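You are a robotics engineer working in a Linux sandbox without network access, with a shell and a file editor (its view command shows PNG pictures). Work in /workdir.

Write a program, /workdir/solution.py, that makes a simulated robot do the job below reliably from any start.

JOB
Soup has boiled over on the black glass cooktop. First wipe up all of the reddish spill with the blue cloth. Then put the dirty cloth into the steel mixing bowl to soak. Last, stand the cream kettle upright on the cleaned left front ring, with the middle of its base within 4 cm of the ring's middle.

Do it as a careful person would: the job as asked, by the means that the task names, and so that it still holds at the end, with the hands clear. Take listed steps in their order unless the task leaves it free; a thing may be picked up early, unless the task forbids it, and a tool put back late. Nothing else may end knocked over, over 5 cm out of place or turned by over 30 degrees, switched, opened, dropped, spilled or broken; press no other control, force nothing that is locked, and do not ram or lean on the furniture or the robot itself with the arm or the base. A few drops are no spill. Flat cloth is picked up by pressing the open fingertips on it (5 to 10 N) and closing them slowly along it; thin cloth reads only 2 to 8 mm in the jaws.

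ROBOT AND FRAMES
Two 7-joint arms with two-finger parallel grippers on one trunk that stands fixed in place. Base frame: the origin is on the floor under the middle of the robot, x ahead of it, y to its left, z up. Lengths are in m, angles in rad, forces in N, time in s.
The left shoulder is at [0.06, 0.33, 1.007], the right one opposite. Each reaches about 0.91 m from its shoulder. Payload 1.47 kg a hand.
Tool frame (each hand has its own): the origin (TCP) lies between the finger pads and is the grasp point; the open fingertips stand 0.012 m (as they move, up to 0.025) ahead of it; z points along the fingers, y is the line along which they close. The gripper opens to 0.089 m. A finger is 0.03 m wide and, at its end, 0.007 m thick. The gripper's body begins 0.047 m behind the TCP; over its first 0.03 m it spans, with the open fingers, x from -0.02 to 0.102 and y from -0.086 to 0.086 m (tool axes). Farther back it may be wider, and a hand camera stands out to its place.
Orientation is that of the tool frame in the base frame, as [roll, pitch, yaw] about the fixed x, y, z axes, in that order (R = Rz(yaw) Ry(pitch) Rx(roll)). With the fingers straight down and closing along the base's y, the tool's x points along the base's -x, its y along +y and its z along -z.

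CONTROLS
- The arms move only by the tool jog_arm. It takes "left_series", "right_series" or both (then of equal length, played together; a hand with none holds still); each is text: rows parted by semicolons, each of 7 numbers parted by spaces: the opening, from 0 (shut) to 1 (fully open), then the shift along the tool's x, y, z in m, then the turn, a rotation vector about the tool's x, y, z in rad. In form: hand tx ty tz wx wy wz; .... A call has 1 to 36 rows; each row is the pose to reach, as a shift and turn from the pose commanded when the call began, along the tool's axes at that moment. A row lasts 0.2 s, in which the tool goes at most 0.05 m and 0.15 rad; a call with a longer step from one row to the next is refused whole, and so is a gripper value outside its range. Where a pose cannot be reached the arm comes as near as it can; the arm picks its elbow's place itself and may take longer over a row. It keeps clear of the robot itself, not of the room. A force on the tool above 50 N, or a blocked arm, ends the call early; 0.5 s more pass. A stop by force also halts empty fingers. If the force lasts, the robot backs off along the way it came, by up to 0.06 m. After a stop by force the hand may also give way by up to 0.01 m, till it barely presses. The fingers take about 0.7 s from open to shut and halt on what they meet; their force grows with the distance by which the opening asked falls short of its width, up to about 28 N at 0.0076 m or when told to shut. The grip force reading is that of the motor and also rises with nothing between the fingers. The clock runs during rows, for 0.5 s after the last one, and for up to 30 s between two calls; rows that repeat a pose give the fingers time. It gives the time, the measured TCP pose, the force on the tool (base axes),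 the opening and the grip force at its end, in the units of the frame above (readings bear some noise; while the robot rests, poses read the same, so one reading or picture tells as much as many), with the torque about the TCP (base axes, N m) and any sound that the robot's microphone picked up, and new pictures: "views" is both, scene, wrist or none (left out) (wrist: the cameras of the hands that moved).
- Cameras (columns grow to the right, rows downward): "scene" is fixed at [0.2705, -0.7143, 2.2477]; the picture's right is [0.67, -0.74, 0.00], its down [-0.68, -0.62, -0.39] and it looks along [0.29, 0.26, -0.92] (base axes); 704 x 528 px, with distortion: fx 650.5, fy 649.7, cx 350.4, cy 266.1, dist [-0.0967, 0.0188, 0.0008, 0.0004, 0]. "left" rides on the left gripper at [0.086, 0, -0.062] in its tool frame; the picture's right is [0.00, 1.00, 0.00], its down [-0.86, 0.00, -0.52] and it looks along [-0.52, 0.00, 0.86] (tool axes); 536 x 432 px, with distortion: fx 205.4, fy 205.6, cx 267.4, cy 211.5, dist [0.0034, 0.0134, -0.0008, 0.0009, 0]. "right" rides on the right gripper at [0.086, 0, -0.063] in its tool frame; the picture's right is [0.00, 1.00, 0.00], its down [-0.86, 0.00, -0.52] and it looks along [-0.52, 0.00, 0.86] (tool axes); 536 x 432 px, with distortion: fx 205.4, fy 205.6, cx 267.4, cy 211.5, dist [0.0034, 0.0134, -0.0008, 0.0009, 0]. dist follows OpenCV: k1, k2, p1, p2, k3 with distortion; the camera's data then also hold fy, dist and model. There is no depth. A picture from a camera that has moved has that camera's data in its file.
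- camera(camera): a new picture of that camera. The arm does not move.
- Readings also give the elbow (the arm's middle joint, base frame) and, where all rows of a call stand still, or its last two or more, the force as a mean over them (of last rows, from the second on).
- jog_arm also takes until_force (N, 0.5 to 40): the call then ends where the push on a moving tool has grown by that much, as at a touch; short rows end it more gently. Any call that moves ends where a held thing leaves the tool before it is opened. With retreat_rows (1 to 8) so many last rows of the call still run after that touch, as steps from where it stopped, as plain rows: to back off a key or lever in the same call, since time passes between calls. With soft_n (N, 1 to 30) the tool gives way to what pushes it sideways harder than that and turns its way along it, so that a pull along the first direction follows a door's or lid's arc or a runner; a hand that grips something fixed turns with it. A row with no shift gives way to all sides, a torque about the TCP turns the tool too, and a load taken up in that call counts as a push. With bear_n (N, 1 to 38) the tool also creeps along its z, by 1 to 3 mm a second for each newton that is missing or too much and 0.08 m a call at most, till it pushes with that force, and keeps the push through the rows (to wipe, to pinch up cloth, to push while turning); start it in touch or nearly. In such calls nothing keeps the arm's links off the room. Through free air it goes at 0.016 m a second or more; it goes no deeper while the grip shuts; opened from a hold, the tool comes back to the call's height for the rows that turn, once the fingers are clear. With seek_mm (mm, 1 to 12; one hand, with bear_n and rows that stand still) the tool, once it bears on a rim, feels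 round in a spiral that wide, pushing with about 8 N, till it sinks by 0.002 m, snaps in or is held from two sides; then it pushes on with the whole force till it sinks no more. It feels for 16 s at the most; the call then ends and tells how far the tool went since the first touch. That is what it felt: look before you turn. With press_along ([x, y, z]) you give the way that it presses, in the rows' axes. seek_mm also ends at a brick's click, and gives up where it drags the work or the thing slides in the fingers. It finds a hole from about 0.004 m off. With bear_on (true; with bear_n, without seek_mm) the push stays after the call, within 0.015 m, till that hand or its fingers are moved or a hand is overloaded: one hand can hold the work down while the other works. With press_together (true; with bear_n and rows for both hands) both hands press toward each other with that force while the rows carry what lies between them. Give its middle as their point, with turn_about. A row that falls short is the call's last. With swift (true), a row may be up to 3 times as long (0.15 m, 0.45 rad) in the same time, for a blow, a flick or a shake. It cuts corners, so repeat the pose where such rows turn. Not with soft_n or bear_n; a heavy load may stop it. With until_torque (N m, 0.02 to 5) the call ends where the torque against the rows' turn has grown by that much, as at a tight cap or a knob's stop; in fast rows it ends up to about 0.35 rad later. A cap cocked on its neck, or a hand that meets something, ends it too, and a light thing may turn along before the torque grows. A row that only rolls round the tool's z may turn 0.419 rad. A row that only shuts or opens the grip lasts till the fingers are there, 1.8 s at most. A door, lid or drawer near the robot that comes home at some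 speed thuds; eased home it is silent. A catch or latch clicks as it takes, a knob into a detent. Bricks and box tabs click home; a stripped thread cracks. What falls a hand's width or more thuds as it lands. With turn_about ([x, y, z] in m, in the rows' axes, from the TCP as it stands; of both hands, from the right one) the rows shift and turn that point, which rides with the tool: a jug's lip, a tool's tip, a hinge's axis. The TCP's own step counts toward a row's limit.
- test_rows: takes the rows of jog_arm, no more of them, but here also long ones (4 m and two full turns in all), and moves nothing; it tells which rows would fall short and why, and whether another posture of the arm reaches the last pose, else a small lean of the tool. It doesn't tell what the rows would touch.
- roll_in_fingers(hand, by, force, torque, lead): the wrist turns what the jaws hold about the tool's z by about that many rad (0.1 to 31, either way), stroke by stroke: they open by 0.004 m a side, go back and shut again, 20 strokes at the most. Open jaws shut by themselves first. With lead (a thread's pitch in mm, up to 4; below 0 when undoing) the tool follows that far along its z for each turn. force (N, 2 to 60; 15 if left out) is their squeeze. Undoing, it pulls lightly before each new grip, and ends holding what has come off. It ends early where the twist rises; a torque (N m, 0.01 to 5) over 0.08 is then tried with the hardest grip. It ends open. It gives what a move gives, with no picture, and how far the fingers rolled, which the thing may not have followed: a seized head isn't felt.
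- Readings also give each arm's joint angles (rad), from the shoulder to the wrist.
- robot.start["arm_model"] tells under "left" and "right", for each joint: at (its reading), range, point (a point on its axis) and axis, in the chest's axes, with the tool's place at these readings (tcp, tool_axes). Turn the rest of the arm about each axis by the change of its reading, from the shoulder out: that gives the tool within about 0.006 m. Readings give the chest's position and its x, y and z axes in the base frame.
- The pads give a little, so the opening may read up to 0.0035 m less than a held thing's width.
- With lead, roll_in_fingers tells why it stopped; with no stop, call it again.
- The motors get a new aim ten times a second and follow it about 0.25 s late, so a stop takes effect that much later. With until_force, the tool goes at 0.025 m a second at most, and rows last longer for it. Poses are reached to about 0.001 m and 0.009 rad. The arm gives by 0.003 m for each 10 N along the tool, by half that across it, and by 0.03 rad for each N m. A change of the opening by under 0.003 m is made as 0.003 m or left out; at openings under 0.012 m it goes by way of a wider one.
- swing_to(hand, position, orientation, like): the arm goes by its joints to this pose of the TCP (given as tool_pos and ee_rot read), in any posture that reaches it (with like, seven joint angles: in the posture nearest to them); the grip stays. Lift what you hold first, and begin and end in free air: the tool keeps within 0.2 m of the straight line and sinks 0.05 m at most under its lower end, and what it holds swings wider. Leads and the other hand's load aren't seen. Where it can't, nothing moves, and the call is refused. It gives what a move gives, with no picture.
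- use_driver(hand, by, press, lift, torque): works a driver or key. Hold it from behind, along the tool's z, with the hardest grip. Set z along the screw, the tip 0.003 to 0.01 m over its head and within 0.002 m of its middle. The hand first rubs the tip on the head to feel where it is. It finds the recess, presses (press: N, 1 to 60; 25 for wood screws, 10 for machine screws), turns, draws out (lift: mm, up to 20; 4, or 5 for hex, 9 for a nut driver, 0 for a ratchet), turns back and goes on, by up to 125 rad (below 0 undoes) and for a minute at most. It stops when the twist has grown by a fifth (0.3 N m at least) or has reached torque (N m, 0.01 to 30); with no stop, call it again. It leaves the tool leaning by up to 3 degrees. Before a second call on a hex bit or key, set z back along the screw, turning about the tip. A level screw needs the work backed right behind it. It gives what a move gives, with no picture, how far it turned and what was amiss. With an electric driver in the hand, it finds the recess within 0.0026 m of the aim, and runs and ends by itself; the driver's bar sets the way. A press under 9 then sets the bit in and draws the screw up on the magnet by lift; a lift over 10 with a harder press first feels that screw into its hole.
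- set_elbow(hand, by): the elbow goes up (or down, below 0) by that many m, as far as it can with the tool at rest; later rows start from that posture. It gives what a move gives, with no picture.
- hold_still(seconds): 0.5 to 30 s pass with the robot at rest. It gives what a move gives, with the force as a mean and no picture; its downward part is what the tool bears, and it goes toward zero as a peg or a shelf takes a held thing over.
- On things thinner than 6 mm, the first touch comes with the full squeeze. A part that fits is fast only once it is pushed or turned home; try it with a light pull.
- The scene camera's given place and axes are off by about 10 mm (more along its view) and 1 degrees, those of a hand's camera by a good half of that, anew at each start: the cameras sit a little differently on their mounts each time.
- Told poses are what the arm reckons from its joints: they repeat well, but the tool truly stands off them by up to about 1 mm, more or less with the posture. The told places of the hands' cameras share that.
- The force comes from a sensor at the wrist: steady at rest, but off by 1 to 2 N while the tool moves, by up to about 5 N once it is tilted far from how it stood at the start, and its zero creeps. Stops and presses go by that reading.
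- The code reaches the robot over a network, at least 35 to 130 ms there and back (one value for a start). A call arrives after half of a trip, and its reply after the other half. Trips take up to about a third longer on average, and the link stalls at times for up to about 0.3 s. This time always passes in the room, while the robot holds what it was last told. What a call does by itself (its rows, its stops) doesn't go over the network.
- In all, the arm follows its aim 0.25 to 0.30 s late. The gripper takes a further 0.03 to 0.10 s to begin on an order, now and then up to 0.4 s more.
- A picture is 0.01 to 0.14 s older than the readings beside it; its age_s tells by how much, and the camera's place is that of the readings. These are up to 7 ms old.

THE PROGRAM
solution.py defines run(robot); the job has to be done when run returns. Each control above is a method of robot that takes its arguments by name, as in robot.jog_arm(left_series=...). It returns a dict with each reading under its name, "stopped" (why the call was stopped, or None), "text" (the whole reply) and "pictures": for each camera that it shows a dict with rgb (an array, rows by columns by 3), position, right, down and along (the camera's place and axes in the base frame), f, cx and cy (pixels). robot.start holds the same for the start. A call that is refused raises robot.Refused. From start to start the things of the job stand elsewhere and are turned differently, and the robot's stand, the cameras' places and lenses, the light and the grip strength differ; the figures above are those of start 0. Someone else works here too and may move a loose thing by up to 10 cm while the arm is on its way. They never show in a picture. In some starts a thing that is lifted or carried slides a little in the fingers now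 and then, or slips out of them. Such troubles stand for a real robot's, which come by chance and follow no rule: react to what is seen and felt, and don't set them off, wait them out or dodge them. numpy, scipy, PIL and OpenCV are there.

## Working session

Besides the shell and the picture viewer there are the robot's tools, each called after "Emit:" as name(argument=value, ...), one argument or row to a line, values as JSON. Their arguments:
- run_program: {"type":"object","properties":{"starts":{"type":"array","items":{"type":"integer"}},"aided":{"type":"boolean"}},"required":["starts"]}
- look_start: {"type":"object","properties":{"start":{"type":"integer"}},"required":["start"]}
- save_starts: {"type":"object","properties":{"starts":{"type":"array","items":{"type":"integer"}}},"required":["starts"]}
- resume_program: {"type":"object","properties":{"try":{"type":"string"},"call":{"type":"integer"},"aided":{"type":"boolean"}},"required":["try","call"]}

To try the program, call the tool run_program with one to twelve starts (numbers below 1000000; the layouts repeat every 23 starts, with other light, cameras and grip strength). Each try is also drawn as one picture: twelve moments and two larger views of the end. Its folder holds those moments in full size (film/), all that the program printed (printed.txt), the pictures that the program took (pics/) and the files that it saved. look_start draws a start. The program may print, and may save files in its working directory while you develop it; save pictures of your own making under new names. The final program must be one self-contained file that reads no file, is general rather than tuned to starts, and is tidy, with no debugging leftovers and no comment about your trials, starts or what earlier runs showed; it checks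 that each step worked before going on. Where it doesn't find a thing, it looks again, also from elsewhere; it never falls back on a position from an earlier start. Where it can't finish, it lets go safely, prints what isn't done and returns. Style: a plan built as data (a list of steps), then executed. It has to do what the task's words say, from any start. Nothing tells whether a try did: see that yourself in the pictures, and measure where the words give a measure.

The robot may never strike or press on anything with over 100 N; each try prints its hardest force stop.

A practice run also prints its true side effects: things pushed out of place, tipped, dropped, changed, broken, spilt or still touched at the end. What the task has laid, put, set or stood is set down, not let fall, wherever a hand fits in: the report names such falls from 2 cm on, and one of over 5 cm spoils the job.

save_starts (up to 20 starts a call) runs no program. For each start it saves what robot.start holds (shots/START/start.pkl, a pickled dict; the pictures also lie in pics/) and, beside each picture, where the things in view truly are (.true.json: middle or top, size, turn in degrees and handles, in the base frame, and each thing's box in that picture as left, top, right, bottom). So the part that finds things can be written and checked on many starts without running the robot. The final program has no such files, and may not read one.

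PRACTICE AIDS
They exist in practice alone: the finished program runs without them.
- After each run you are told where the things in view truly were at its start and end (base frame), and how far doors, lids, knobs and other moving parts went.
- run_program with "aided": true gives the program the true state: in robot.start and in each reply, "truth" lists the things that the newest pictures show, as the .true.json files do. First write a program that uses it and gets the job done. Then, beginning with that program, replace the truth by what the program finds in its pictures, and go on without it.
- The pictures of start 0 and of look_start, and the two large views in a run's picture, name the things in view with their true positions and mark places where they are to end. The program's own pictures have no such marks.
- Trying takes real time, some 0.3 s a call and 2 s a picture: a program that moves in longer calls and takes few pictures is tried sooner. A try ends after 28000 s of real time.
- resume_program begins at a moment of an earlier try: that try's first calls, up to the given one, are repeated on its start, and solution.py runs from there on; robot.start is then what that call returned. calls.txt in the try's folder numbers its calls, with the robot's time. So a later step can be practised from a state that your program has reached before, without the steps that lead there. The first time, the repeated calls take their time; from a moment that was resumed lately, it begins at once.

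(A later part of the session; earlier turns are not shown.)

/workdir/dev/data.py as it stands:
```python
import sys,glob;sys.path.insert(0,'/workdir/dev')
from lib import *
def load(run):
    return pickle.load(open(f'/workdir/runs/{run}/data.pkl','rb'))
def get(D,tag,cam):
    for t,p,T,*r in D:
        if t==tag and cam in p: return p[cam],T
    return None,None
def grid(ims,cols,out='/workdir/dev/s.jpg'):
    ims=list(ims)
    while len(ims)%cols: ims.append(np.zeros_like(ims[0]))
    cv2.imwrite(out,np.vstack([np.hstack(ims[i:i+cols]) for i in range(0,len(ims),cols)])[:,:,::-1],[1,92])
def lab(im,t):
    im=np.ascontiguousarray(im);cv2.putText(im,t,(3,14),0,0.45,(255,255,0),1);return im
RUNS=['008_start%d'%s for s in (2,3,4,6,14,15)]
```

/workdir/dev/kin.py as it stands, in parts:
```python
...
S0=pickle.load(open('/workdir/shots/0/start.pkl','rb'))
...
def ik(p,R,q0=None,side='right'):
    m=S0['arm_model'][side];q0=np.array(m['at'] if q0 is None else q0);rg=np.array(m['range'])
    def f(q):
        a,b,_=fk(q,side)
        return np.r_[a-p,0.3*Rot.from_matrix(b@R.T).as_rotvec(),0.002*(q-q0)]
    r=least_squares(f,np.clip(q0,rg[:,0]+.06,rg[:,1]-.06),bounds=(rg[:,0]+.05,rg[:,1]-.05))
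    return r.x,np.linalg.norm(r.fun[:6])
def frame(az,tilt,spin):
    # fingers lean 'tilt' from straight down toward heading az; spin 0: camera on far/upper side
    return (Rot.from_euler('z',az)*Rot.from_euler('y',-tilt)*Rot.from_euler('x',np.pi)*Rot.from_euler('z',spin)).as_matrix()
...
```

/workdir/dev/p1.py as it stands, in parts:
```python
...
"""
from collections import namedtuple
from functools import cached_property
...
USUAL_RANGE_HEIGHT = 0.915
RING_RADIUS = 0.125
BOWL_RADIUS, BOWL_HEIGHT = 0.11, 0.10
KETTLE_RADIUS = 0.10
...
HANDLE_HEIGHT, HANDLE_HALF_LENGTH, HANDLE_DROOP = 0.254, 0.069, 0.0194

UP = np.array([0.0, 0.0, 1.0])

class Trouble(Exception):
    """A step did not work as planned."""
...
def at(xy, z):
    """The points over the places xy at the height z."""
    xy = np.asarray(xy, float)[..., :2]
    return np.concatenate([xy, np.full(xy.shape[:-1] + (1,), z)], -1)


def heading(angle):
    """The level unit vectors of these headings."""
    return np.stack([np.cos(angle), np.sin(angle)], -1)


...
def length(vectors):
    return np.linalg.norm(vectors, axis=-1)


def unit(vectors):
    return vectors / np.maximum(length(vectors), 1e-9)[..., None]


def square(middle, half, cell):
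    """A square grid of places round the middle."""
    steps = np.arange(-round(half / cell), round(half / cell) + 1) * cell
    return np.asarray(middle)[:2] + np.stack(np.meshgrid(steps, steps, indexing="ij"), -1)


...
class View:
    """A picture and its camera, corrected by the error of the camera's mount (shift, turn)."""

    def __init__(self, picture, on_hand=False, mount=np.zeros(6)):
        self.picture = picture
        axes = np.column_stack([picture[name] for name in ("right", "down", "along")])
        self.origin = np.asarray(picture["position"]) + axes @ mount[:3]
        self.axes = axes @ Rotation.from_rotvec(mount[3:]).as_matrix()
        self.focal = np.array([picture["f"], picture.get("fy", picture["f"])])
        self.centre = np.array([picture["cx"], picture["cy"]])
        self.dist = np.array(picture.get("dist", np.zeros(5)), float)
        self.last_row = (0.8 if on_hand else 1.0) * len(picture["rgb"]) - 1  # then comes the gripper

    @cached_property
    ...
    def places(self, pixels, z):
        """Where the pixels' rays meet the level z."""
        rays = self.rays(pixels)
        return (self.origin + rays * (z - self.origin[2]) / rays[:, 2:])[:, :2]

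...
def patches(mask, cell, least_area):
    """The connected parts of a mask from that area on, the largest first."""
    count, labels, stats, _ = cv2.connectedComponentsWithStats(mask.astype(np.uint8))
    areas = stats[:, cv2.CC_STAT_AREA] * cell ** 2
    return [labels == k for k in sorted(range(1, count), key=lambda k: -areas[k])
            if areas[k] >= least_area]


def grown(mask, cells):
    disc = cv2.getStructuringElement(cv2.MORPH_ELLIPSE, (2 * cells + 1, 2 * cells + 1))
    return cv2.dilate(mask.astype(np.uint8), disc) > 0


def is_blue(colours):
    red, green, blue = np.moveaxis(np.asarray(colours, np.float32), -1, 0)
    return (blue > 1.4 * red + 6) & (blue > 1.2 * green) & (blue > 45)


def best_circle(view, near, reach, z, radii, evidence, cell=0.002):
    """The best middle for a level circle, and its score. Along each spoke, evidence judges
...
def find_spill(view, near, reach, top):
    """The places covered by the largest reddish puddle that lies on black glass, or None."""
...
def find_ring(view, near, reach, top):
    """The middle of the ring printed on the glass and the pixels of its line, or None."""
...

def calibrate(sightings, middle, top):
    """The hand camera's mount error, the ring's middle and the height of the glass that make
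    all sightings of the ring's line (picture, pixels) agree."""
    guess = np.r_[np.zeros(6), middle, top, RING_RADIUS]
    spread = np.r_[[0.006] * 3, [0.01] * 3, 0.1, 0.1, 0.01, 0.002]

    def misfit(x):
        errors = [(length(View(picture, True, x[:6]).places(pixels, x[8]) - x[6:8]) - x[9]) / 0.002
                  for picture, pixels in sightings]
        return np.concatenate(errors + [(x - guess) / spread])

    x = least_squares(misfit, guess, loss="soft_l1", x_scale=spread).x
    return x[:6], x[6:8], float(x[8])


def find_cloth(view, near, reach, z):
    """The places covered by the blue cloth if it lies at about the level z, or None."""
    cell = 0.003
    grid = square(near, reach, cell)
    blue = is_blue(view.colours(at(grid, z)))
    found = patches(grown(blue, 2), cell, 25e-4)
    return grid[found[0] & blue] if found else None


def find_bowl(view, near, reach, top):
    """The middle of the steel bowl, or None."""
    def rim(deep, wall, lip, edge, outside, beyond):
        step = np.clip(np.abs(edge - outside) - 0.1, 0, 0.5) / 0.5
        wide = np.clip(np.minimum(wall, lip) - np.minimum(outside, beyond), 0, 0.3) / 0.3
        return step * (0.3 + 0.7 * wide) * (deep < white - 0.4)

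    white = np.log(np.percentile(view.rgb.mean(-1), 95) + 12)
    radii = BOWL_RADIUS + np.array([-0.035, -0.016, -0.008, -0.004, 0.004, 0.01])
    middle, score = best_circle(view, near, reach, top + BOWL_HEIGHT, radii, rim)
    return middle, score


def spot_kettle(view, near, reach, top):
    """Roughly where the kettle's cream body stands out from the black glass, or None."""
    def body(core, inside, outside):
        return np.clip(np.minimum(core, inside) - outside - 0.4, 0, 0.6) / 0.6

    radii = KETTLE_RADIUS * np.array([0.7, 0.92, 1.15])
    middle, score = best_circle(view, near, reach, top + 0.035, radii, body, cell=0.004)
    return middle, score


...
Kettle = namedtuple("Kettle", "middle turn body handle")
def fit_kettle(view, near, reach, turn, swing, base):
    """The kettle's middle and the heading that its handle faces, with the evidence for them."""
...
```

View /workdir/dev/m0.jpg

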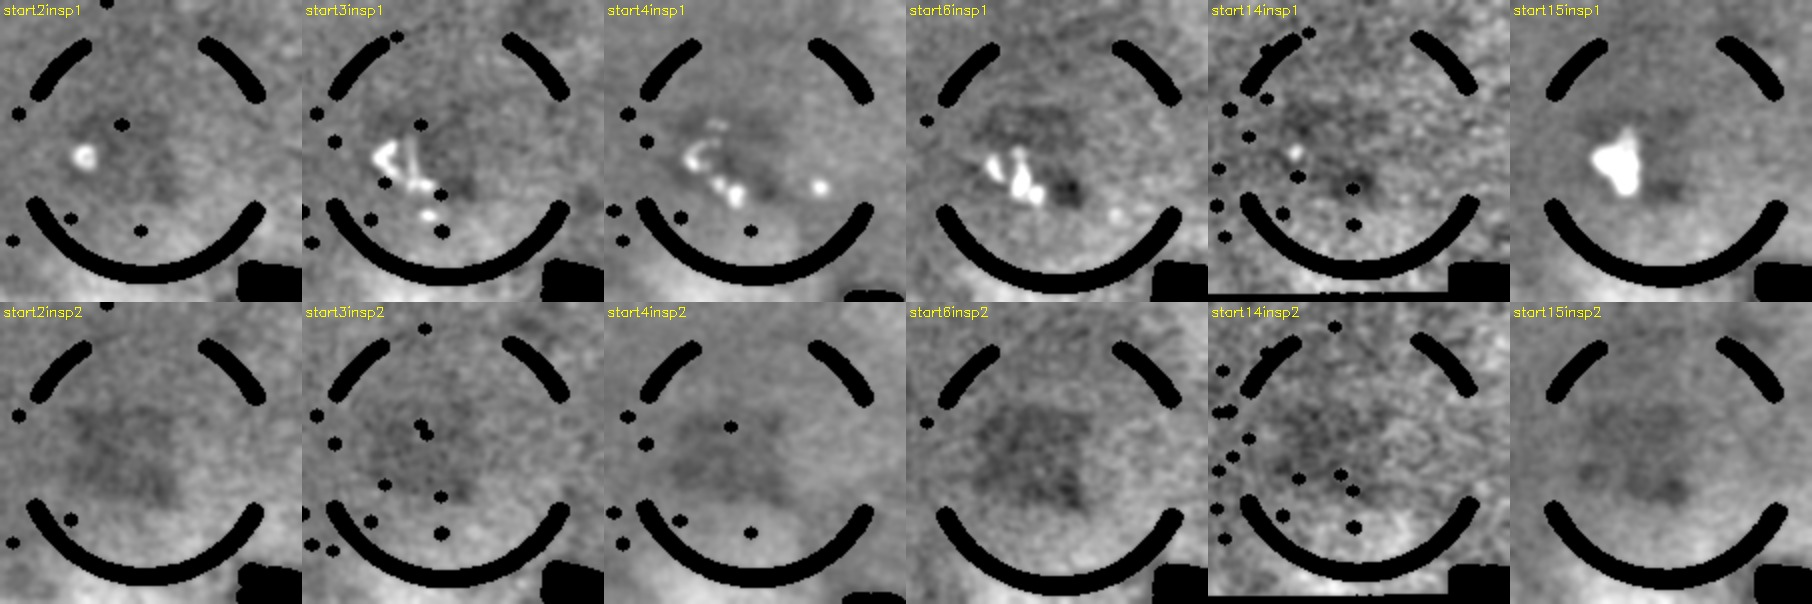

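View /workdir/dev/s.jpg

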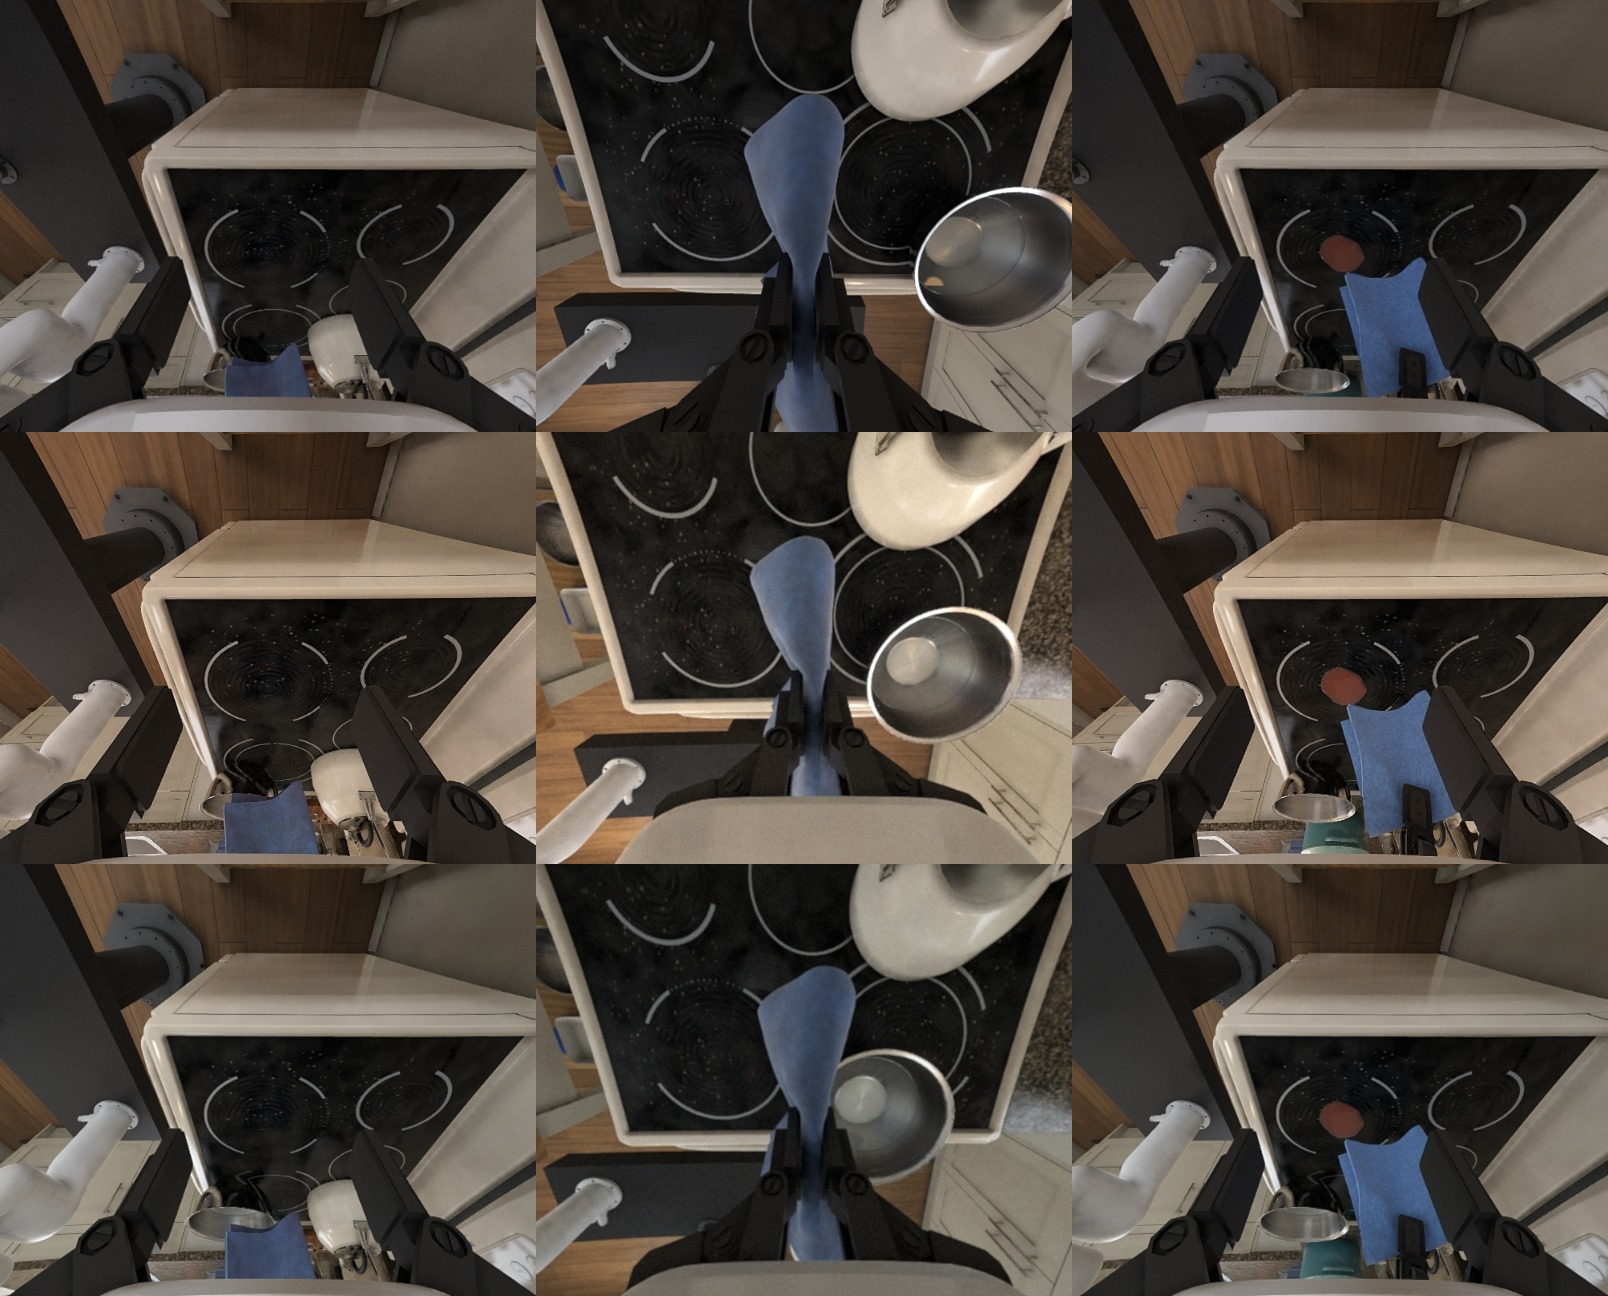

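```bash
cd /workdir; cat > dev/t9.py <<'E'
import sys;sys.path.insert(0,'dev')
from kin import *
rng=np.random.default_rng(0)
sh=np.array([0.06,-0.33,1.007])
out=[]
for k in range(260):
    p=np.array([rng.uniform(0.45,0.88),rng.uniform(-0.6,0.05),rng.uniform(0.93,1.36)]);t=rng.uniform(0,1.0);az=rng.choice([0,0.1,0.78])
    R=frame(az,t,0);d=np.linalg.norm(p-0.247*R[:,2]-sh)
    if d<0.6 or d>0.76: continue
    q,e=ik(p,R,[0.2,0.2,0,1.5,0,1.2,0.2]);out.append((d,e,q[3],np.degrees(t),az,p[2]))
for o in sorted(out): print(np.round(o,3))
print(S0['arm_model']['right']['range'])
E
python dev/t9.py | awk 'NR%2==0'
cat > dev/t10.py <<'E'
import sys;sys.path.insert(0,'dev')
from data import *
exec(open('dev/p1.py').read())
ims=[]
for run in RUNS:
    D=load(run);p,T=get(D,'soak','right');b=np.array(T['steel mixing bowl']['centre'])
    v=View(p,True);m,s=find_bowl(v,b,0.12,0.915);cl=find_cloth(v,m,0.3,1.015)
    print(run,m-b[:2],s,len(cl)*0.09,np.mean(length(cl-m)<0.112),length(cl-m).max())
    ims.append(p['rgb'])
grid(ims,3)
E
python dev/t10.py
```

```text
[ 0.608  0.     1.621 38.719  0.1    1.204]
[ 0.613  0.     1.576 47.953  0.78   1.223]
[ 0.622  0.     1.511 32.911  0.78   1.057]
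[0.625 0.    1.392 1.625 0.78  1.194]
[ 0.633  0.     1.476 33.914  0.1    1.198]
[ 0.635  0.     1.444 25.985  0.78   1.027]
[ 0.638  0.     1.451 49.185  0.     1.358]
[ 0.639  0.     1.401 42.834  0.78   0.989]
[ 0.64   0.     1.381 48.423  0.78   1.246]
[ 0.642  0.     1.375 51.917  0.1    1.154]
[ 0.642  0.     1.378 40.324  0.     0.99 ]
[ 0.645  0.     1.396 43.487  0.     1.226]
[ 0.646  0.     1.351 49.219  0.78   1.087]
[ 0.647  0.     1.391 29.991  0.     1.156]
[ 0.649  0.     1.275 32.166  0.78   1.321]
[ 0.651  0.     1.367 20.211  0.78   0.966]
[ 0.652  0.     1.321 46.833  0.1    1.354]
[ 0.656  0.     1.222 44.27   0.     0.933]
[ 0.658  0.     1.168 49.126  0.1    0.931]
[ 0.66   0.     1.21  52.183  0.1    1.088]
[ 0.663  0.     1.265 42.165  0.1    1.18 ]
[ 0.669  0.     1.141 27.267  0.78   1.242]
[ 0.669  0.     1.163 42.969  0.78   1.215]
[ 0.675  0.     1.123 25.113  0.1    1.304]
[ 0.683  0.     1.117 24.364  0.78   1.145]
[0.688 0.    0.965 7.03  0.1   1.182]
[ 0.689  0.     1.056 29.612  0.     0.987]
[ 0.691  0.     1.051 22.128  0.78   1.005]
[0.692 0.    1.009 0.947 0.    0.948]
[ 0.696  0.     0.979 49.008  0.78   0.976]
[ 0.697  0.     0.913 48.345  0.1    1.143]
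[0.7   0.    0.926 7.187 0.78  0.986]
[ 0.705  0.     0.829 23.758  0.     1.268]
[ 0.706  0.     0.864 15.328  0.1    1.055]
[ 0.71   0.     0.749 28.433  0.     1.286]
[ 0.719  0.     0.677 43.06   0.     1.324]
[7.2200e-01 6.0000e-03 4.0600e-01 5.6132e+01 7.8000e-01 1.1120e+00]
[7.290e-01 6.000e-03 4.070e-01 5.130e+01 0.000e+00 1.283e+00]
[7.3200e-01 6.0000e-03 4.0800e-01 2.9795e+01 1.0000e-01 1.2450e+00]
[7.3300e-01 7.0000e-03 4.0700e-01 2.1724e+01 1.0000e-01 1.1470e+00]
[7.3500e-01 1.5000e-02 4.0300e-01 2.4524e+01 0.0000e+00 1.3540e+00]
[7.3800e-01 1.3000e-02 4.0300e-01 5.3252e+01 0.0000e+00 1.3310e+00]
[7.4100e-01 1.5000e-02 4.0300e-01 4.7711e+01 7.8000e-01 1.1520e+00]
[7.4500e-01 1.7000e-02 4.0300e-01 2.6046e+01 7.8000e-01 1.2150e+00]
[ 0.752  0.024  0.402 19.612  0.     1.236]
[7.5500e-01 2.7000e-02 4.0100e-01 5.1383e+01 1.0000e-01 1.2840e+00]
[0.757 0.036 0.402 0.955 0.78  1.191]
[ 0.758  0.033  0.402 20.905  0.1    1.35 ]
[[-3.05433, 3.05433], [-2.02458, 2.05949], [-3.05433, 3.05433], [-0.05236, 3.15905], [-3.05433, 3.05433], [-1.65806, 3.10669], [-3.05433, 3.05433]]
008_start2 [-0.004  0.   ] 0.5467210412025452 100.71 1.0 0.10640488710580924
008_start3 [-0.002 -0.006] 0.63178551197052 92.42999999999999 1.0 0.09024965373894797
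008_start4 [0. 0.] 0.6378093957901001 105.39 1.0 0.09372299611087985
008_start6 [0.012 0.   ] 0.602794349193573 103.14 1.0 0.10252804494381036
008_start14 [0.    0.014] 0.7277671694755554 108.36 1.0 0.09684007434941383
008_start15 [0.008 0.01 ] 0.54524827003479 107.36999999999999 1.0 0.11006361796706483
```

View /workdir/dev/s.jpg

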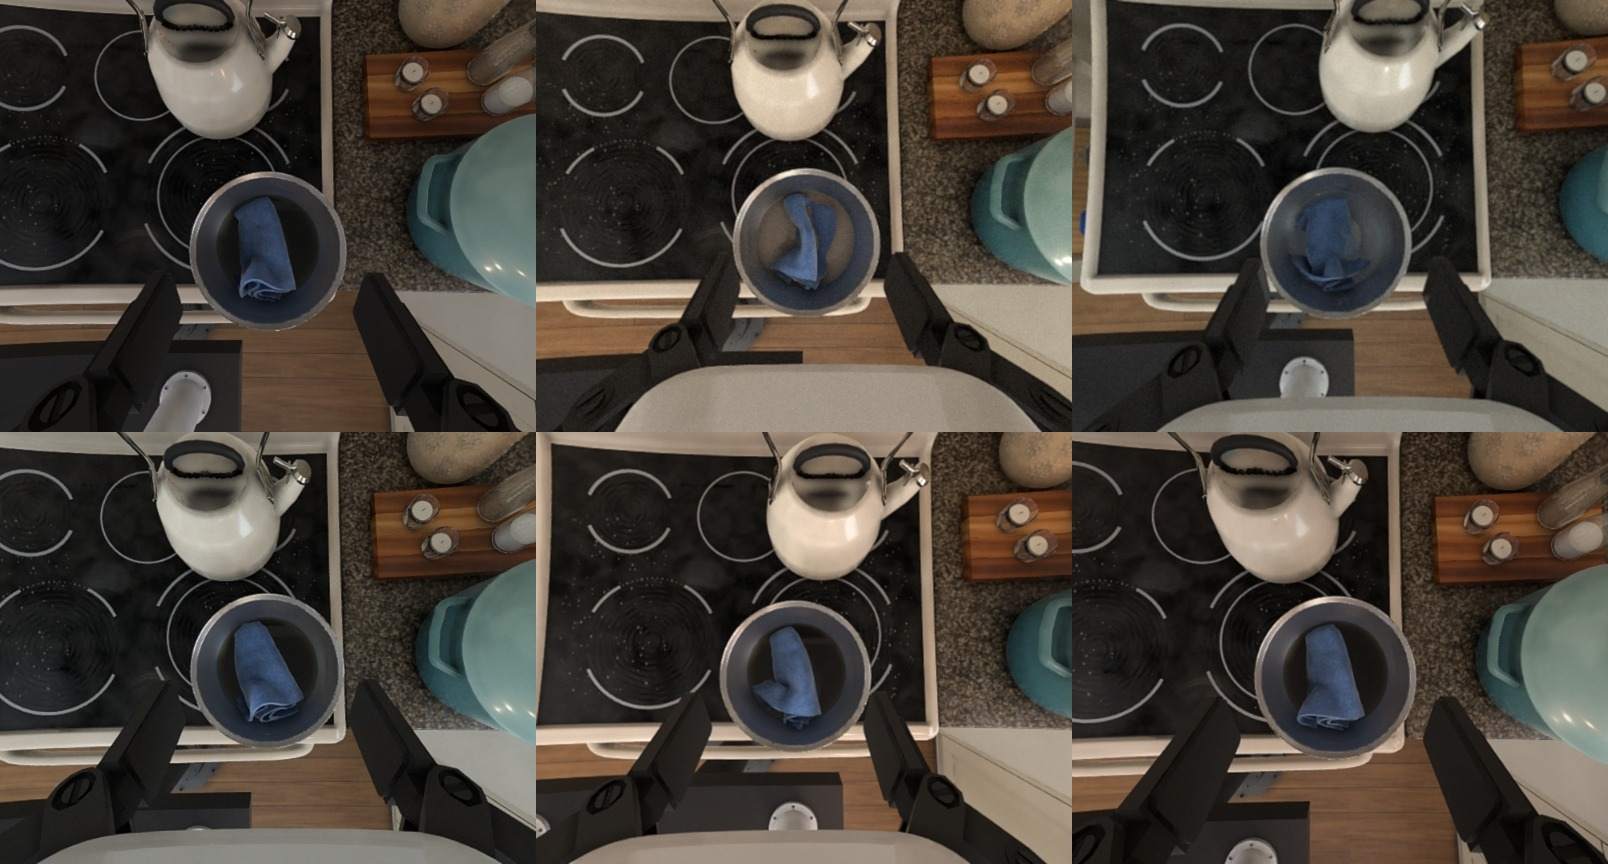

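```bash
cd /workdir; python - <<'E'
s=open('dev/p1.py').read()
a=s.index('def calibrate(');b=s.index('def find_cloth(')
s=s[:a]+'''def calibrate(sightings, middle, top):
    """The mount errors of the cameras, the ring's middle and the height of the glass that make
    all sightings of the ring's line (camera, picture, pixels) agree."""
    guess = np.r_[middle, top, RING_RADIUS, np.zeros(6 * len(MOUNT_ERRORS))]
    spread = np.r_[0.1, 0.1, 0.01, 0.002, np.repeat(list(MOUNT_ERRORS.values()), 3)]

    def mounts(x):
        return dict(zip(MOUNT_ERRORS, x[4:].reshape(-1, 6)))

    def misfit(x):
        errors = [length(View(camera, picture, mounts(x)).places(pixels, x[2]) - x[:2]) - x[3]
                  for camera, picture, pixels in sightings]
        return np.r_[np.concatenate(errors) / 0.002, (x - guess) / spread]

    x = least_squares(misfit, guess, loss="soft_l1", x_scale=spread).x
    return mounts(x), x[:2], float(x[2])


def find_smears(view, middle, top):
    """The places in and round the ring where the glass has a reddish film."""
    grid = square(middle, RING_RADIUS + 0.025, SMEAR_CELL)
    colours = view.colours(at(grid, top))
    red, green, light = colours[..., 0], colours[..., 1] + 1e-3, colours.mean(-1)
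    black = light < 2.2 * np.nanmedian(light) + 10
    glass = ~grown(is_blue(colours) | ~(black | (red > 1.3 * green)), 3)
    if glass.mean() < 0.4:
        raise Trouble("the ring is hidden")
    redness = np.where(glass, red - np.median((red / green)[glass]) * green, 0)
    redness = cv2.GaussianBlur(redness.astype(np.float32), (0, 0), 1.5)
    grain = 1.48 * np.median(np.abs(redness[glass]))
    return grid[(redness > max(2.2, 5.5 * grain)) & (length(grid - middle) < RING_RADIUS + 0.01)]


'''+s[b:]
s=s.replace('''    def __init__(self, picture, on_hand=False, mount=np.zeros(6)):
        self.picture = picture
''','''    def __init__(self, camera, picture, mounts):
        self.camera, self.picture = camera, picture
        mount = mounts.get(camera, np.zeros(6))
''')
s=s.replace('''        self.last_row = (0.8 if on_hand else 1.0) * len(picture["rgb"]) - 1  # then comes the gripper
''','''        unblocked = 1.0 if camera == "scene" else 0.8  # the gripper fills the rest
        self.last_row = unblocked * len(picture["rgb"]) - 1
''')
s=s.replace('''UP = np.array''','''# How far each camera may be off its told place (m) and axes (rad).
MOUNT_ERRORS = {"right": (0.006, 0.01), "left": (0.006, 0.01), "scene": (0.01, 0.017)}
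SMEAR_CELL = 0.002

# The right arm: its shoulder, how far the wrist lies behind the TCP, and its easy reach.
SHOULDER, HAND_LENGTH, WRIST_REACH = np.array([0.06, -0.33, 1.007]), 0.247, 0.69

UP = np.array''')
s=s.replace('''    middle, score = best_circle(view, near, reach, top + BOWL_HEIGHT, radii, rim)
    return middle, score
''','''    middle, score = best_circle(view, near, reach, top + BOWL_HEIGHT, radii, rim)
    return middle if score > least_score else None
''').replace("def find_bowl(view, near, reach, top):","def find_bowl(view, near, reach, top, least_score):")
s=s.replace('''cell=0.004)
    return middle, score
''','''cell=0.004)
    return middle if score > 0.4 else None
''')
s=s.replace('''def find_bowl(''','''def find_hanging_cloth(view, grip):
    """The points of the cloth that hangs from the grip, as seen from the side, or None."""
    cell = 0.003
    grid = square((0.0, -0.2), 0.21, cell)
    points = grip + np.insert(grid, 1, 0.0, axis=-1)
    found = patches(is_blue(view.colours(points)), cell, 15e-4)
    return points[found[0]] if found else None


def find_bowl(''')
open('dev/p1.py','w').write(s)
E
cat > dev/p2.py <<'E'


# ---------------------------------------------------------------- moving

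def facing(turn, tilt, spin=0.0):
    """Tool axes whose fingers lean by tilt from straight down toward the heading turn. Without
    spin the fingers close level and the camera is on the far side."""
    return Rotation.from_euler("ZYXZ"[:3], [turn, -tilt, np.pi]) * Rotation.from_euler("z", spin)


def reaching(position, turn=0.0, least_tilt=0.0):
    """Tool axes that lean no more than the right arm needs to reach the position."""
    for tilt in np.arange(least_tilt, 1.2, 0.02):
        wrist = position - HAND_LENGTH * facing(turn, tilt).apply(UP)
        if length(wrist - SHOULDER) < WRIST_REACH:
            break
    return facing(turn, tilt)


class Arm:
    """One arm, driven by poses in the base frame."""

    def __init__(self, robot, side):
        self.robot, self.side, self.opening = robot, side, 1.0
        self.read(robot.start)

    def read(self, reply):
        self.position = np.array(reply[f"{self.side}_tool_pos"])
        self.axes = Rotation.from_euler("xyz", reply[f"{self.side}_ee_rot"])
        self.force = np.array(reply[f"{self.side}_contact_force"])
        self.width = reply[f"{self.side}_gripper_width"]

    def play(self, poses, openings=None, **options):
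        """Go through the poses (position, axes), a row each. Tells whether a touch stopped it."""
        openings = [self.opening] * len(poses) if openings is None else openings
        for first in range(0, len(poses), 36):
            back = self.axes.inv()
            rows = [(opening, *back.apply(position - self.position), *(back * axes).as_rotvec())
                    for opening, (position, axes) in list(zip(openings, poses))[first:first + 36]]
            series = ";".join(" ".join(f"{value:.5f}" for value in row) for row in rows)
            reply = self.robot.jog_arm(**{f"{self.side}_series": series}, **options)
            self.read(reply)
            self.opening = rows[-1][0]
            if reply["stopped"] and "as much as was asked" in reply["stopped"]:
                return True
            if reply["stopped"]:
                raise Trouble(reply["stopped"])
        return False

    def line(self, position, axes, step, eased):
        """The poses on the straight way to a pose, at most step apart."""
        shift = np.asarray(position) - self.position
        turn = (self.axes.inv() * (self.axes if axes is None else axes)).as_rotvec()
        rows = max(length(shift) / step, length(turn) / 0.13) * (np.pi / 2 if eased else 1)
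        shares = np.linspace(0, 1, int(rows) + 2)[1:]
        shares = (1 - np.cos(np.pi * shares)) / 2 if eased else shares
        return [(self.position + share * shift, self.axes * Rotation.from_rotvec(share * turn))
                for share in (*shares, 1.0)]

    def move(self, position, axes=None, step=0.04):
        """Go straight to a pose through free air."""
        self.play(self.line(position, axes, step, eased=True))
        if length(self.position - position) > 0.015:
            raise Trouble("the arm does not reach its aim")

    def feel(self, position, force, step=0.005):
        """Go slowly toward a position. Tells whether a touch ended the way."""
        return self.play(self.line(position, None, step, eased=False), until_force=force)

    def grip(self, opening, rows, **options):
        openings = np.linspace(self.opening, opening, rows + 1)[1:]
        self.play([(self.position, self.axes)] * rows, openings, **options)

    def swing(self, position, axes, **options):
        self.read(self.robot.swing_to(hand=self.side, position=list(position),
                                      orientation=list(axes.as_euler("xyz")), **options))

    def weigh(self):
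        """The upward force on the tool at rest."""
        self.read(self.robot.hold_still(seconds=0.5))
        return self.force[2]

    def downward(self):
        return list(self.axes.inv().apply(-UP))


def strokes(low, high):
    """Places 2 cm apart on a path that sweeps a box to and fro, in lanes from left to right."""
    along = np.linspace(high[0], low[0], int((high[0] - low[0]) / 0.022) + 2)
    lanes = np.linspace(high[1], low[1], int((high[1] - low[1]) / 0.028) + 2)
    return np.array([(x, y) for k, y in enumerate(lanes) for x in along[::(-1) ** k]])


def kept_off(places, middle, distance):
    """The places, each pushed out to that distance from the middle if it is nearer."""
    return middle + unit(places - middle) * np.maximum(length(places - middle), distance)[..., None]


def detour(start, goal, obstacle, clearance, farthest):
    """The turning point of the shortest way that keeps its clearance from the obstacle."""
    turns = square((start + goal) / 2, 0.25, 0.01).reshape(-1, 2)
    turns = turns[turns[:, 0] <= farthest]
    shares = np.linspace(0, 1, 25)[:, None, None]
    ways = np.concatenate([end + shares * (turns - end) for end in (start, goal)])
    shortfall = np.maximum(clearance - length(ways - obstacle), 0).mean(0)
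    return turns[np.argmin(length(turns - start) + length(turns - goal) + 200 * shortfall)]


# ---------------------------------------------------------------- the job

class Job:
    """What the robot knows of the cooktop, and the things it can do there."""

    def __init__(self, robot):
        self.robot = robot
        self.hand, self.watcher = Arm(robot, "right"), Arm(robot, "left")
        self.mounts, self.top = {}, USUAL_RANGE_HEIGHT
        self.ring = self.smears = self.bowl = self.kettle = None
        self.held = None
        self.wiped = False
        self.hang = 0.0
        self.grip_offset = None

    # Looking round

    def look(self, camera):
        return View(camera, self.robot.camera(camera=camera)["pictures"][camera], self.mounts)

    def spot(self, ahead, left, height):
        """A point counted from the ring's middle."""
        return at(self.ring + (ahead, left), self.top + height)

    def rise(self, height):
        """Lift the hand straight up until it is at least that high over the glass."""
        above = at(self.hand.position, self.top + height)
        if self.hand.position[2] < above[2] - 0.01:
            self.hand.move(above, reaching(above), step=0.025)

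    def search(self, name, finder, cameras=("right", "scene")):
        """What the finder makes of the first picture that shows the thing: from where the
        cameras are, then from other places over the cooktop."""
        for lookout in (None, (-0.04, -0.08), (-0.06, -0.3), (-0.04, 0.05)):
            if lookout is not None:
                self.rise(0.25)
                self.hand.move(self.spot(*lookout, 0.31), facing(0.0, 0.6))
            for camera in cameras:
                found = finder(self.look(camera))
                if found is not None:
                    return found
        raise Trouble(f"the {name} is nowhere to be seen")

    def bowl_in(self, view):
        near, reach = (self.ring + (0.05, -0.25), 0.35) if self.bowl is None else (self.bowl, 0.13)
        return find_bowl(view, near, reach, self.top, 0.4 if view.camera == "scene" else 0.22)

    def follow_bowl(self):
        """Note where the bowl stands now, if the scene camera sees it."""
        bowl = self.bowl_in(self.look("scene"))
        self.bowl = self.bowl if bowl is None else bowl

    def kettle_in(self, view):
        near = spot_kettle(view, self.ring + (0.1, -0.17), 0.35, self.top)
        return None if near is None else Kettle(near, 0.0, 0.0, 0.0)

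    def first_views(self):
        yield View("scene", self.robot.start["pictures"]["scene"], self.mounts)
        self.watcher.swing((0.35, 0.4, 1.25), facing(0.0, 0.0))
        yield self.look("scene")
        for left in (-0.25, 0.0):
            self.hand.swing((0.42, left, 1.25), facing(0.0, 0.6))
            yield self.look("right")

    def survey(self):
        """Find the spill and the ring it lies on, and true up the cameras on that ring."""
        for view in self.first_views():
            spill = find_spill(view, (0.6, 0.0), 0.7, self.top)
            ring = None if spill is None else find_ring(view, spill.mean(0), 0.07, self.top)
            if ring is not None:
                break
        else:
            raise Trouble("no spill on a ring is to be seen")
        self.ring, line = ring
        spill -= self.ring
        sightings = [(view.camera, view.picture, line)]

        def sight(camera):
            view = self.look(camera)
            ring = find_ring(view, self.ring, 0.06, self.top)
            if ring is not None:
                sightings.append((camera, view.picture, ring[1]))
            return ring

        self.watcher.swing(self.spot(0.0, 0.26, 0.25), facing(-np.pi / 2, 0.2, np.pi))
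        self.hand.swing(self.spot(-0.06, -0.08, 0.3), facing(0.0, 0.6), like=ELBOW_UP)
        sight("left")
        sight("right")
        for spin in (np.pi / 2, -np.pi / 2):
            self.hand.move(self.spot(0.0, 0.0, 0.18), facing(0.0, 0.0, spin * 0.98))
            sight("right")
        if sum(camera == "right" for camera, _, _ in sightings) < 2:
            raise Trouble("the hand's camera does not see the ring")
        self.mounts, self.ring, self.top = calibrate(sightings, self.ring, self.top)
        self.smears = self.ring + spill
        self.hand.move(self.spot(0.02, 0.0, 0.2), facing(0.0, 0.6))
        self.bowl = self.search("bowl", self.bowl_in, ("scene", "right"))
        self.kettle = self.search("kettle", self.kettle_in, ("scene", "right"))

    # The cloth

    def pinch_place_in(self, view):
        """The place nearest to the cloth's middle where the hand has room to pinch it."""
        cloth = find_cloth(view, self.ring + (0.1, -0.15), 0.5, self.top + 0.01)
        if cloth is None:
            return None
        crowding = sum(np.maximum(0.2 - length(cloth - thing), 0)
                       for thing in (self.bowl, self.kettle.middle))
        return cloth[np.argmin(length(cloth - cloth.mean(0)) + 3 * crowding)]

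    def take_cloth(self):
        if self.held == "cloth":
            return
        hand = self.hand
        hand.grip(1.0, 2)
        self.follow_bowl()
        place = self.search("cloth", self.pinch_place_in)
        for height in (0.17, 0.11, 0.11, 0.11, 0.11):
            aim = place
            axes = reaching(at(aim, self.top + height), least_tilt=0.2)
            hand.move(at(aim, self.top + height), axes)
            place = self.search("cloth", self.pinch_place_in)
            if height < 0.15 and length(place - hand.position[:2]) < 0.02:
                break
        else:
            raise Trouble("the cloth does not stay in place")
        hand.move(at(place, self.top + 0.08), reaching(at(place, self.top + 0.04), least_tilt=0.2))
        if not hand.feel(at(place, self.top + 0.005), force=4):
            raise Trouble("the fingers did not meet the cloth")
        hand.grip(1.0, 4, bear_n=8, press_along=hand.downward())
        hand.grip(0.0, 14, bear_n=8, press_along=hand.downward())
        self.held = "cloth"
        hand.move(hand.position + (-0.02, 0.0, 0.05), step=0.02)
        self.rise(0.2)
        self.show_cloth()

    def show_cloth(self):
        """Hold the cloth clear of the glass before the left camera, and see how far it hangs."""
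        for _ in range(3):
            self.expect_cloth()
            height = np.clip(self.hang + 0.05, 0.21, 0.38)
            self.rise(height)
            place = self.spot(0.06, 0.0, height)
            self.hand.move(place, reaching(place), step=0.03)
            cloth = find_hanging_cloth(self.look("left"), self.hand.position)
            if cloth is None:
                self.held = None
                raise Trouble("no cloth hangs from the fingers")
            self.hang = self.hand.position[2] - cloth[:, 2].min()
            if self.hang < height - 0.02:
                break
        return cloth - self.hand.position

    def expect_cloth(self):
        if self.hand.width < 0.0015:
            self.held = None
            raise Trouble("the cloth is not in the fingers")

    def holds_cloth(self):
        return self.held == "cloth" and self.hand.width > 0.0015

    def wipe_once(self):
        """Press the cloth on the glass and sweep it over all that is still smeared."""
        hand = self.hand
        low = np.minimum(self.smears.min(0) - (0.015, 0.02), self.ring - 0.055)
        high = np.maximum(self.smears.max(0) + (0.015, 0.03), self.ring + 0.055)
        path = strokes(*np.clip([low, high], self.ring - 0.085, self.ring + 0.095))
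        path = kept_off(path, self.bowl, BOWL_RADIUS + 0.09)
        above = at(path[0], self.top + self.hang + 0.03)
        hand.move(above, reaching(above), step=0.03)
        hand.move(at(path[0], self.top + 0.08), facing(0.0, 0.0), step=0.025)
        self.expect_cloth()
        if not hand.feel(at(path[0], self.top + 0.01), force=5):
            raise Trouble("the cloth did not meet the glass")
        for part in np.array_split(path, -(-len(path) // 36)):
            hand.play([(at(place, hand.position[2]), facing(0.0, 0.0)) for place in part], bear_n=10)
            self.expect_cloth()
        self.rise(min(self.hang + 0.05, 0.38))

    def inspect(self):
        """Hold the cloth aside and find what is left of the spill with both hand cameras."""
        aside = self.spot(0.115, -0.115, np.clip(self.hang + 0.05, 0.21, 0.38))
        self.hand.move(aside, reaching(aside, np.pi / 4, least_tilt=0.5), step=0.03)
        self.expect_cloth()
        self.follow_bowl()
        return np.concatenate([find_smears(self.look(camera), self.ring, self.top)
                               for camera in ("right", "left")])

    def wipe(self):
        """Wipe until the glass looks clean twice running; a speck that outlasts many passes
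        is a mark of the glass."""
        clean_looks = 0
        for passes in range(1, 11):
            if self.wiped:
                return
            self.wipe_once()
            smears = self.inspect()
            if len(smears) * SMEAR_CELL ** 2 > (0.0 if passes < 6 else 1e-4):
                self.smears, clean_looks = smears, 0
            else:
                clean_looks += 1
            self.wiped = clean_looks == 2

    def is_wiped(self):
        return self.wiped

    def soak_cloth(self):
        """Lower the hanging cloth into the middle of the bowl until it rests, and let it go."""
        hand = self.hand
        cloth = self.show_cloth()
        offset = np.array([np.clip((cloth[:, 0].min() + cloth[:, 0].max()) / 2, -0.015, 0.015), 0.0])
        clear = BOWL_HEIGHT + self.hang + 0.03
        self.follow_bowl()
        over_ring = self.spot(0.0, 0.0, clear)
        hand.move(over_ring, reaching(over_ring), step=0.03)
        for _ in range(5):
            for height in (clear, min(clear, BOWL_HEIGHT + 0.09)):
                above = at(self.bowl - offset, self.top + height)
                hand.move(above, reaching(above), step=0.03)
                self.expect_cloth()
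                self.bowl = self.search("bowl", self.bowl_in)
                if length(self.bowl - offset - hand.position[:2]) > 0.02:
                    self.rise(clear)
                    break
            else:
                break
        else:
            raise Trouble("the bowl does not stay in place")
        hand.move(at(self.bowl - offset, self.top + BOWL_HEIGHT + 0.01), step=0.02)
        hand.feel(at(hand.position, self.top + BOWL_HEIGHT - 0.03), force=3)
        hand.grip(0.7, 6)
        self.held = None
        self.rise(0.2)
        hand.grip(1.0, 2)

    def cloth_soaks(self):
        self.hand.move(at(self.bowl - (0.02, 0.0), self.top + 0.3), facing(0.0, 0.6))
        view = self.look("right")
        bowl = self.bowl_in(view)
        self.bowl = self.bowl if bowl is None else bowl
        cloth = find_cloth(view, self.bowl, 0.35, self.top + BOWL_HEIGHT)
        return cloth is not None and np.mean(length(cloth - self.bowl) < BOWL_RADIUS + 0.01) > 0.95

    # The kettle

    def before_handle(self, distance):
        """The point level with the kettle's handle and that far before it."""
        return at(self.kettle.middle - distance * heading(self.approach()), self.top + HANDLE_HEIGHT)

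    def approach(self):
        return float(np.clip(self.kettle.turn, -0.5, 0.5))

    def sight_kettle(self):
        """Face the kettle from a distance, and measure where it stands and how it is turned."""
        for _ in range(4):
            aim = self.kettle
            self.hand.move(self.before_handle(0.19) + 0.01 * UP, facing(self.approach(), 1.15))
            kettle = fit_kettle(self.look("right"), aim.middle, 0.12, 0.0, 1.0, self.top)
            if kettle.body < 0.25 or kettle.handle < 0.6:
                self.kettle = self.search("kettle", self.kettle_in, ("scene", "right"))
                continue
            self.kettle = kettle
            if length(kettle.middle - aim.middle) < 0.04:
                return
        raise Trouble("the kettle is not seen well enough")

    def take_kettle(self):
        """Slide one finger over the handle and one under it, grip, and lift just clear."""
        hand = self.hand
        self.sight_kettle()
        hand.grip(0.8, 1)
        for distance in (0.13, 0.06):
            hand.move(self.before_handle(distance), facing(self.approach(), 1.535, np.pi / 2), step=0.03)
            aim = self.kettle
            kettle = fit_kettle(self.look("right"), aim.middle, 0.11, aim.turn, 0.0, self.top)
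            if kettle.handle < 0.7 or length(kettle.middle - aim.middle) > 0.02:
                raise Trouble("the kettle has moved")
        self.held = "kettle"
        if hand.feel(self.before_handle(-0.008), force=5):
            raise Trouble("the fingers met something before the handle")
        self.empty_force = hand.weigh()
        hand.grip(0.0, 8)
        if not 0.015 < hand.width < 0.04:
            raise Trouble("the fingers are not round the handle")
        self.grip_offset = hand.axes.inv().apply(at(self.kettle.middle, hand.position[2]) - hand.position)
        hand.move(hand.position + 0.018 * UP, step=0.005)

    def holds_kettle(self):
        return self.hand.width > 0.012 and self.empty_force - self.hand.weigh() > 6

    def stand_kettle(self):
        """Carry the kettle low round the bowl to the ring, and set it down there."""
        hand = self.hand
        self.follow_bowl()
        axes = facing(0.0, 1.535, np.pi / 2)
        room = BOWL_RADIUS + KETTLE_RADIUS
        goal = kept_off(self.ring, self.bowl, room)
        goal = self.ring + unit(goal - self.ring) * min(length(goal - self.ring), 0.025)
        back = max(self.kettle.middle[0], self.ring[0] + 0.2)
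        height = hand.position[2]
        for place in (detour(self.kettle.middle, goal, self.bowl, room + 0.035, back), goal):
            hand.move(at(place, height) - at(axes.apply(self.grip_offset), 0.0), axes, step=0.025)
            self.kettle = Kettle(place, 0.0, 0.0, 0.0)
            if not self.holds_kettle():
                raise Trouble("the kettle has slipped")
        self.release_kettle()

    def release_kettle(self):
        """Lower the kettle until the glass bears it, open and draw the fingers out."""
        hand = self.hand
        if self.grip_offset is not None and self.holds_kettle():
            hand.feel(at(hand.position, self.top + HANDLE_HEIGHT - 0.015), force=8, step=0.003)
        hand.grip(0.75, 8)
        self.held = self.grip_offset = None
        hand.move(hand.position - 0.11 * at(unit(hand.axes.apply(UP)[:2]), 0.0), step=0.025)

    def kettle_stands(self):
        self.sight_kettle()
        return length(self.kettle.middle - self.ring) < 0.03

    # When a step fails

    def recover(self):
        """Bring the hand to a state from which a step can begin again."""
        if self.held == "kettle":
            self.release_kettle()
        elif self.ring is not None:
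            if self.held == "cloth" and not self.holds_cloth():
                self.held = None
            self.rise(0.2)

    def let_go(self):
        """Lay down the cloth if it is still held, and lift the hand clear."""
        if self.held == "cloth":
            above = self.spot(0.15, 0.0, 0.21)
            self.hand.move(above, reaching(above))
            self.hand.feel(at(above, self.top + 0.02), force=4)
            self.hand.grip(1.0, 6)
            self.rise(0.2)


ELBOW_UP = [0.2, -0.3, 0.0, 1.8, 0.0, 1.0, 0.2]

Step = namedtuple("Step", "goal act check back")

# After a failure the plan goes back by the step's last number of steps.
PLAN = [
    Step("find the spill, its ring, the bowl and the kettle", Job.survey, lambda job: job.kettle is not None, 0),
    Step("pick up the cloth", Job.take_cloth, Job.holds_cloth, 0),
    Step("wipe up the spill", Job.wipe, Job.is_wiped, 1),
    Step("put the cloth into the bowl", Job.soak_cloth, Job.cloth_soaks, 2),
    Step("pick up the kettle", Job.take_kettle, Job.holds_kettle, 0),
    Step("stand the kettle on the ring", Job.stand_kettle, Job.kettle_stands, 1),
]
MOST_SETBACKS = 12


def run(robot):
    job, index, setbacks = Job(robot), 0, 0
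    while index < len(PLAN) and setbacks <= MOST_SETBACKS:
        step = PLAN[index]
        try:
            step.act(job)
            if not step.check(job):
                raise Trouble("it did not come out right")
            index += 1
        except (Trouble, robot.Refused) as trouble:
            print(f"Could not {step.goal}: {trouble}")
            index, setbacks = index - step.back, setbacks + 1
            with suppress(Trouble, robot.Refused):
                job.recover()
    if index < len(PLAN):
        with suppress(Trouble, robot.Refused):
            job.let_go()
        print("Not done: " + "; ".join(step.goal for step in PLAN[index:]) + ".")
    else:
        print("The job is done.")
E
sed -i 's/"ZYXZ"\[:3\]/"ZYX"/' dev/p2.py
sed -i 's/^from collections import namedtuple/from collections import namedtuple\nfrom contextlib import suppress/' dev/p1.py
cat > dev/shim.py <<'E'


# ---- development logging
import pickle as _pk, traceback as _tb, sys as _sys, time as _time
np.set_printoptions(precision=3, suppress=True, linewidth=200)
_LOG = []; _T = {}; _PICS = []; _J = []
def _log(*a): _LOG.append(' '.join(str(x) for x in a))
def _who():
    f = _sys._getframe(2); names = []
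    while f:
        if f.f_code.co_name not in ('run', '_run', 'call', 'play', '<module>', 'look', '<listcomp>'): names.append(f.f_code.co_name)
        if f.f_code.co_name == 'run': break
        f = f.f_back
    return '>'.join(names[::-1])
class _R:
    def __init__(s, robot): s._r = robot; s.start = robot.start; s.Refused = robot.Refused; s.n = 0; s.truth(robot.start)
    def truth(s, r):
        t = r.get('truth')
        if not t: return
        for x in (t['things'] if isinstance(t, dict) else t):
            n = x['name']; c = np.array(x['handles'][0] if 'handles' in x else x.get('centre', x.get('top')))
            if n in _T and length(c - _T[n]) > 0.004 and not (_J and _J[0].held and _J[0].held in n):
                _log('   TRUTH', n, _T[n], '->', c, x.get('yaw'), x.get('tilt'))
            _T[n] = c
    def __getattr__(s, name):
        fn = getattr(s._r, name)
        def call(**kw):
            who = _who(); r = fn(**kw); s.n += 1
            if name == 'camera':
                _PICS.append((who, kw['camera'], r['pictures'][kw['camera']], dict(_T))); _log(s.n, 'pic', len(_PICS) - 1, kw['camera'], who)
            else:
                _log(s.n, 't%.1f' % r['time_s'], who, np.array(r['right_tool_pos']), 'f', np.array(r['right_contact_force']), 'w', r['right_gripper_width'], 'el', np.array(r['right_elbow']), (r['stopped'] or '')[:150])
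            s.truth(r)
            return r
        return call
def _spy(name, fmt):
    f = globals()[name]
    def g(*a, **k):
        t = _time.process_time(); r = f(*a, **k); _log('     ', name, None if r is None else fmt(r), '%.1fs' % (_time.process_time() - t)); return r
    globals()[name] = g
_spy('best_circle', lambda r: (r[0], round(r[1], 2))); _spy('fit_kettle', lambda r: (r.middle, np.array(r[1:])))
_spy('calibrate', lambda r: (r[1], round(r[2], 4), r[0]['right'])); _spy('find_smears', lambda r: (len(r) * 0.04, r.min(0), r.max(0)) if len(r) else 0)
_spy('find_cloth', lambda r: (r.mean(0), round(len(r) * 0.09))); _spy('find_hanging_cloth', lambda r: (r.min(0), r.max(0)))
_init = Job.__init__
def _i(self, robot): _init(self, robot); _J.append(self)
Job.__init__ = _i
_run = run
def run(robot):
    r = _R(robot); import builtins
    globals()['print'] = lambda *a: (_log('PRINT', *a), builtins.print(str(a[0])[:160]))
    try: _run(r)
    except Exception: _log(_tb.format_exc()); builtins.print(_tb.format_exc()[-600:])
    _log('TRUTH END', _T)
    open('log.txt', 'w').write('\n'.join(_LOG) + '\n')
    j = _J[0]; _pk.dump((_PICS, j.mounts, j.ring, j.top), open('pics.pkl', 'wb'))
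E
cat > dev/build.sh <<'E'
cd /workdir
if [ "$1" = final ]; then cat dev/p1.py dev/p2.py > solution.py; else cat dev/p1.py dev/p2.py dev/shim.py $2 > solution.py; fi
python -c "exec(open('solution.py').read())" && echo built
E
sh dev/build.sh dev; python - <<'E'
import sys;sys.path.insert(0,'dev')
from lib import frame
exec(open('/workdir/solution.py').read())
print(np.abs(facing(0.3,0.7,1.1).as_matrix()-frame(0.3,0.7,1.1)).max())
print(detour(np.array([.76,-.44]),np.array([.536,-.111]),np.array([.458,-.536]),.245,.76),detour(np.array([.76,-.44]),np.array([.536,-.111]),np.array([.5,-.38]),.245,.76))
E
```

```text
built
2.220446049250313e-16
[ 0.648 -0.276] [ 0.728 -0.236]
```

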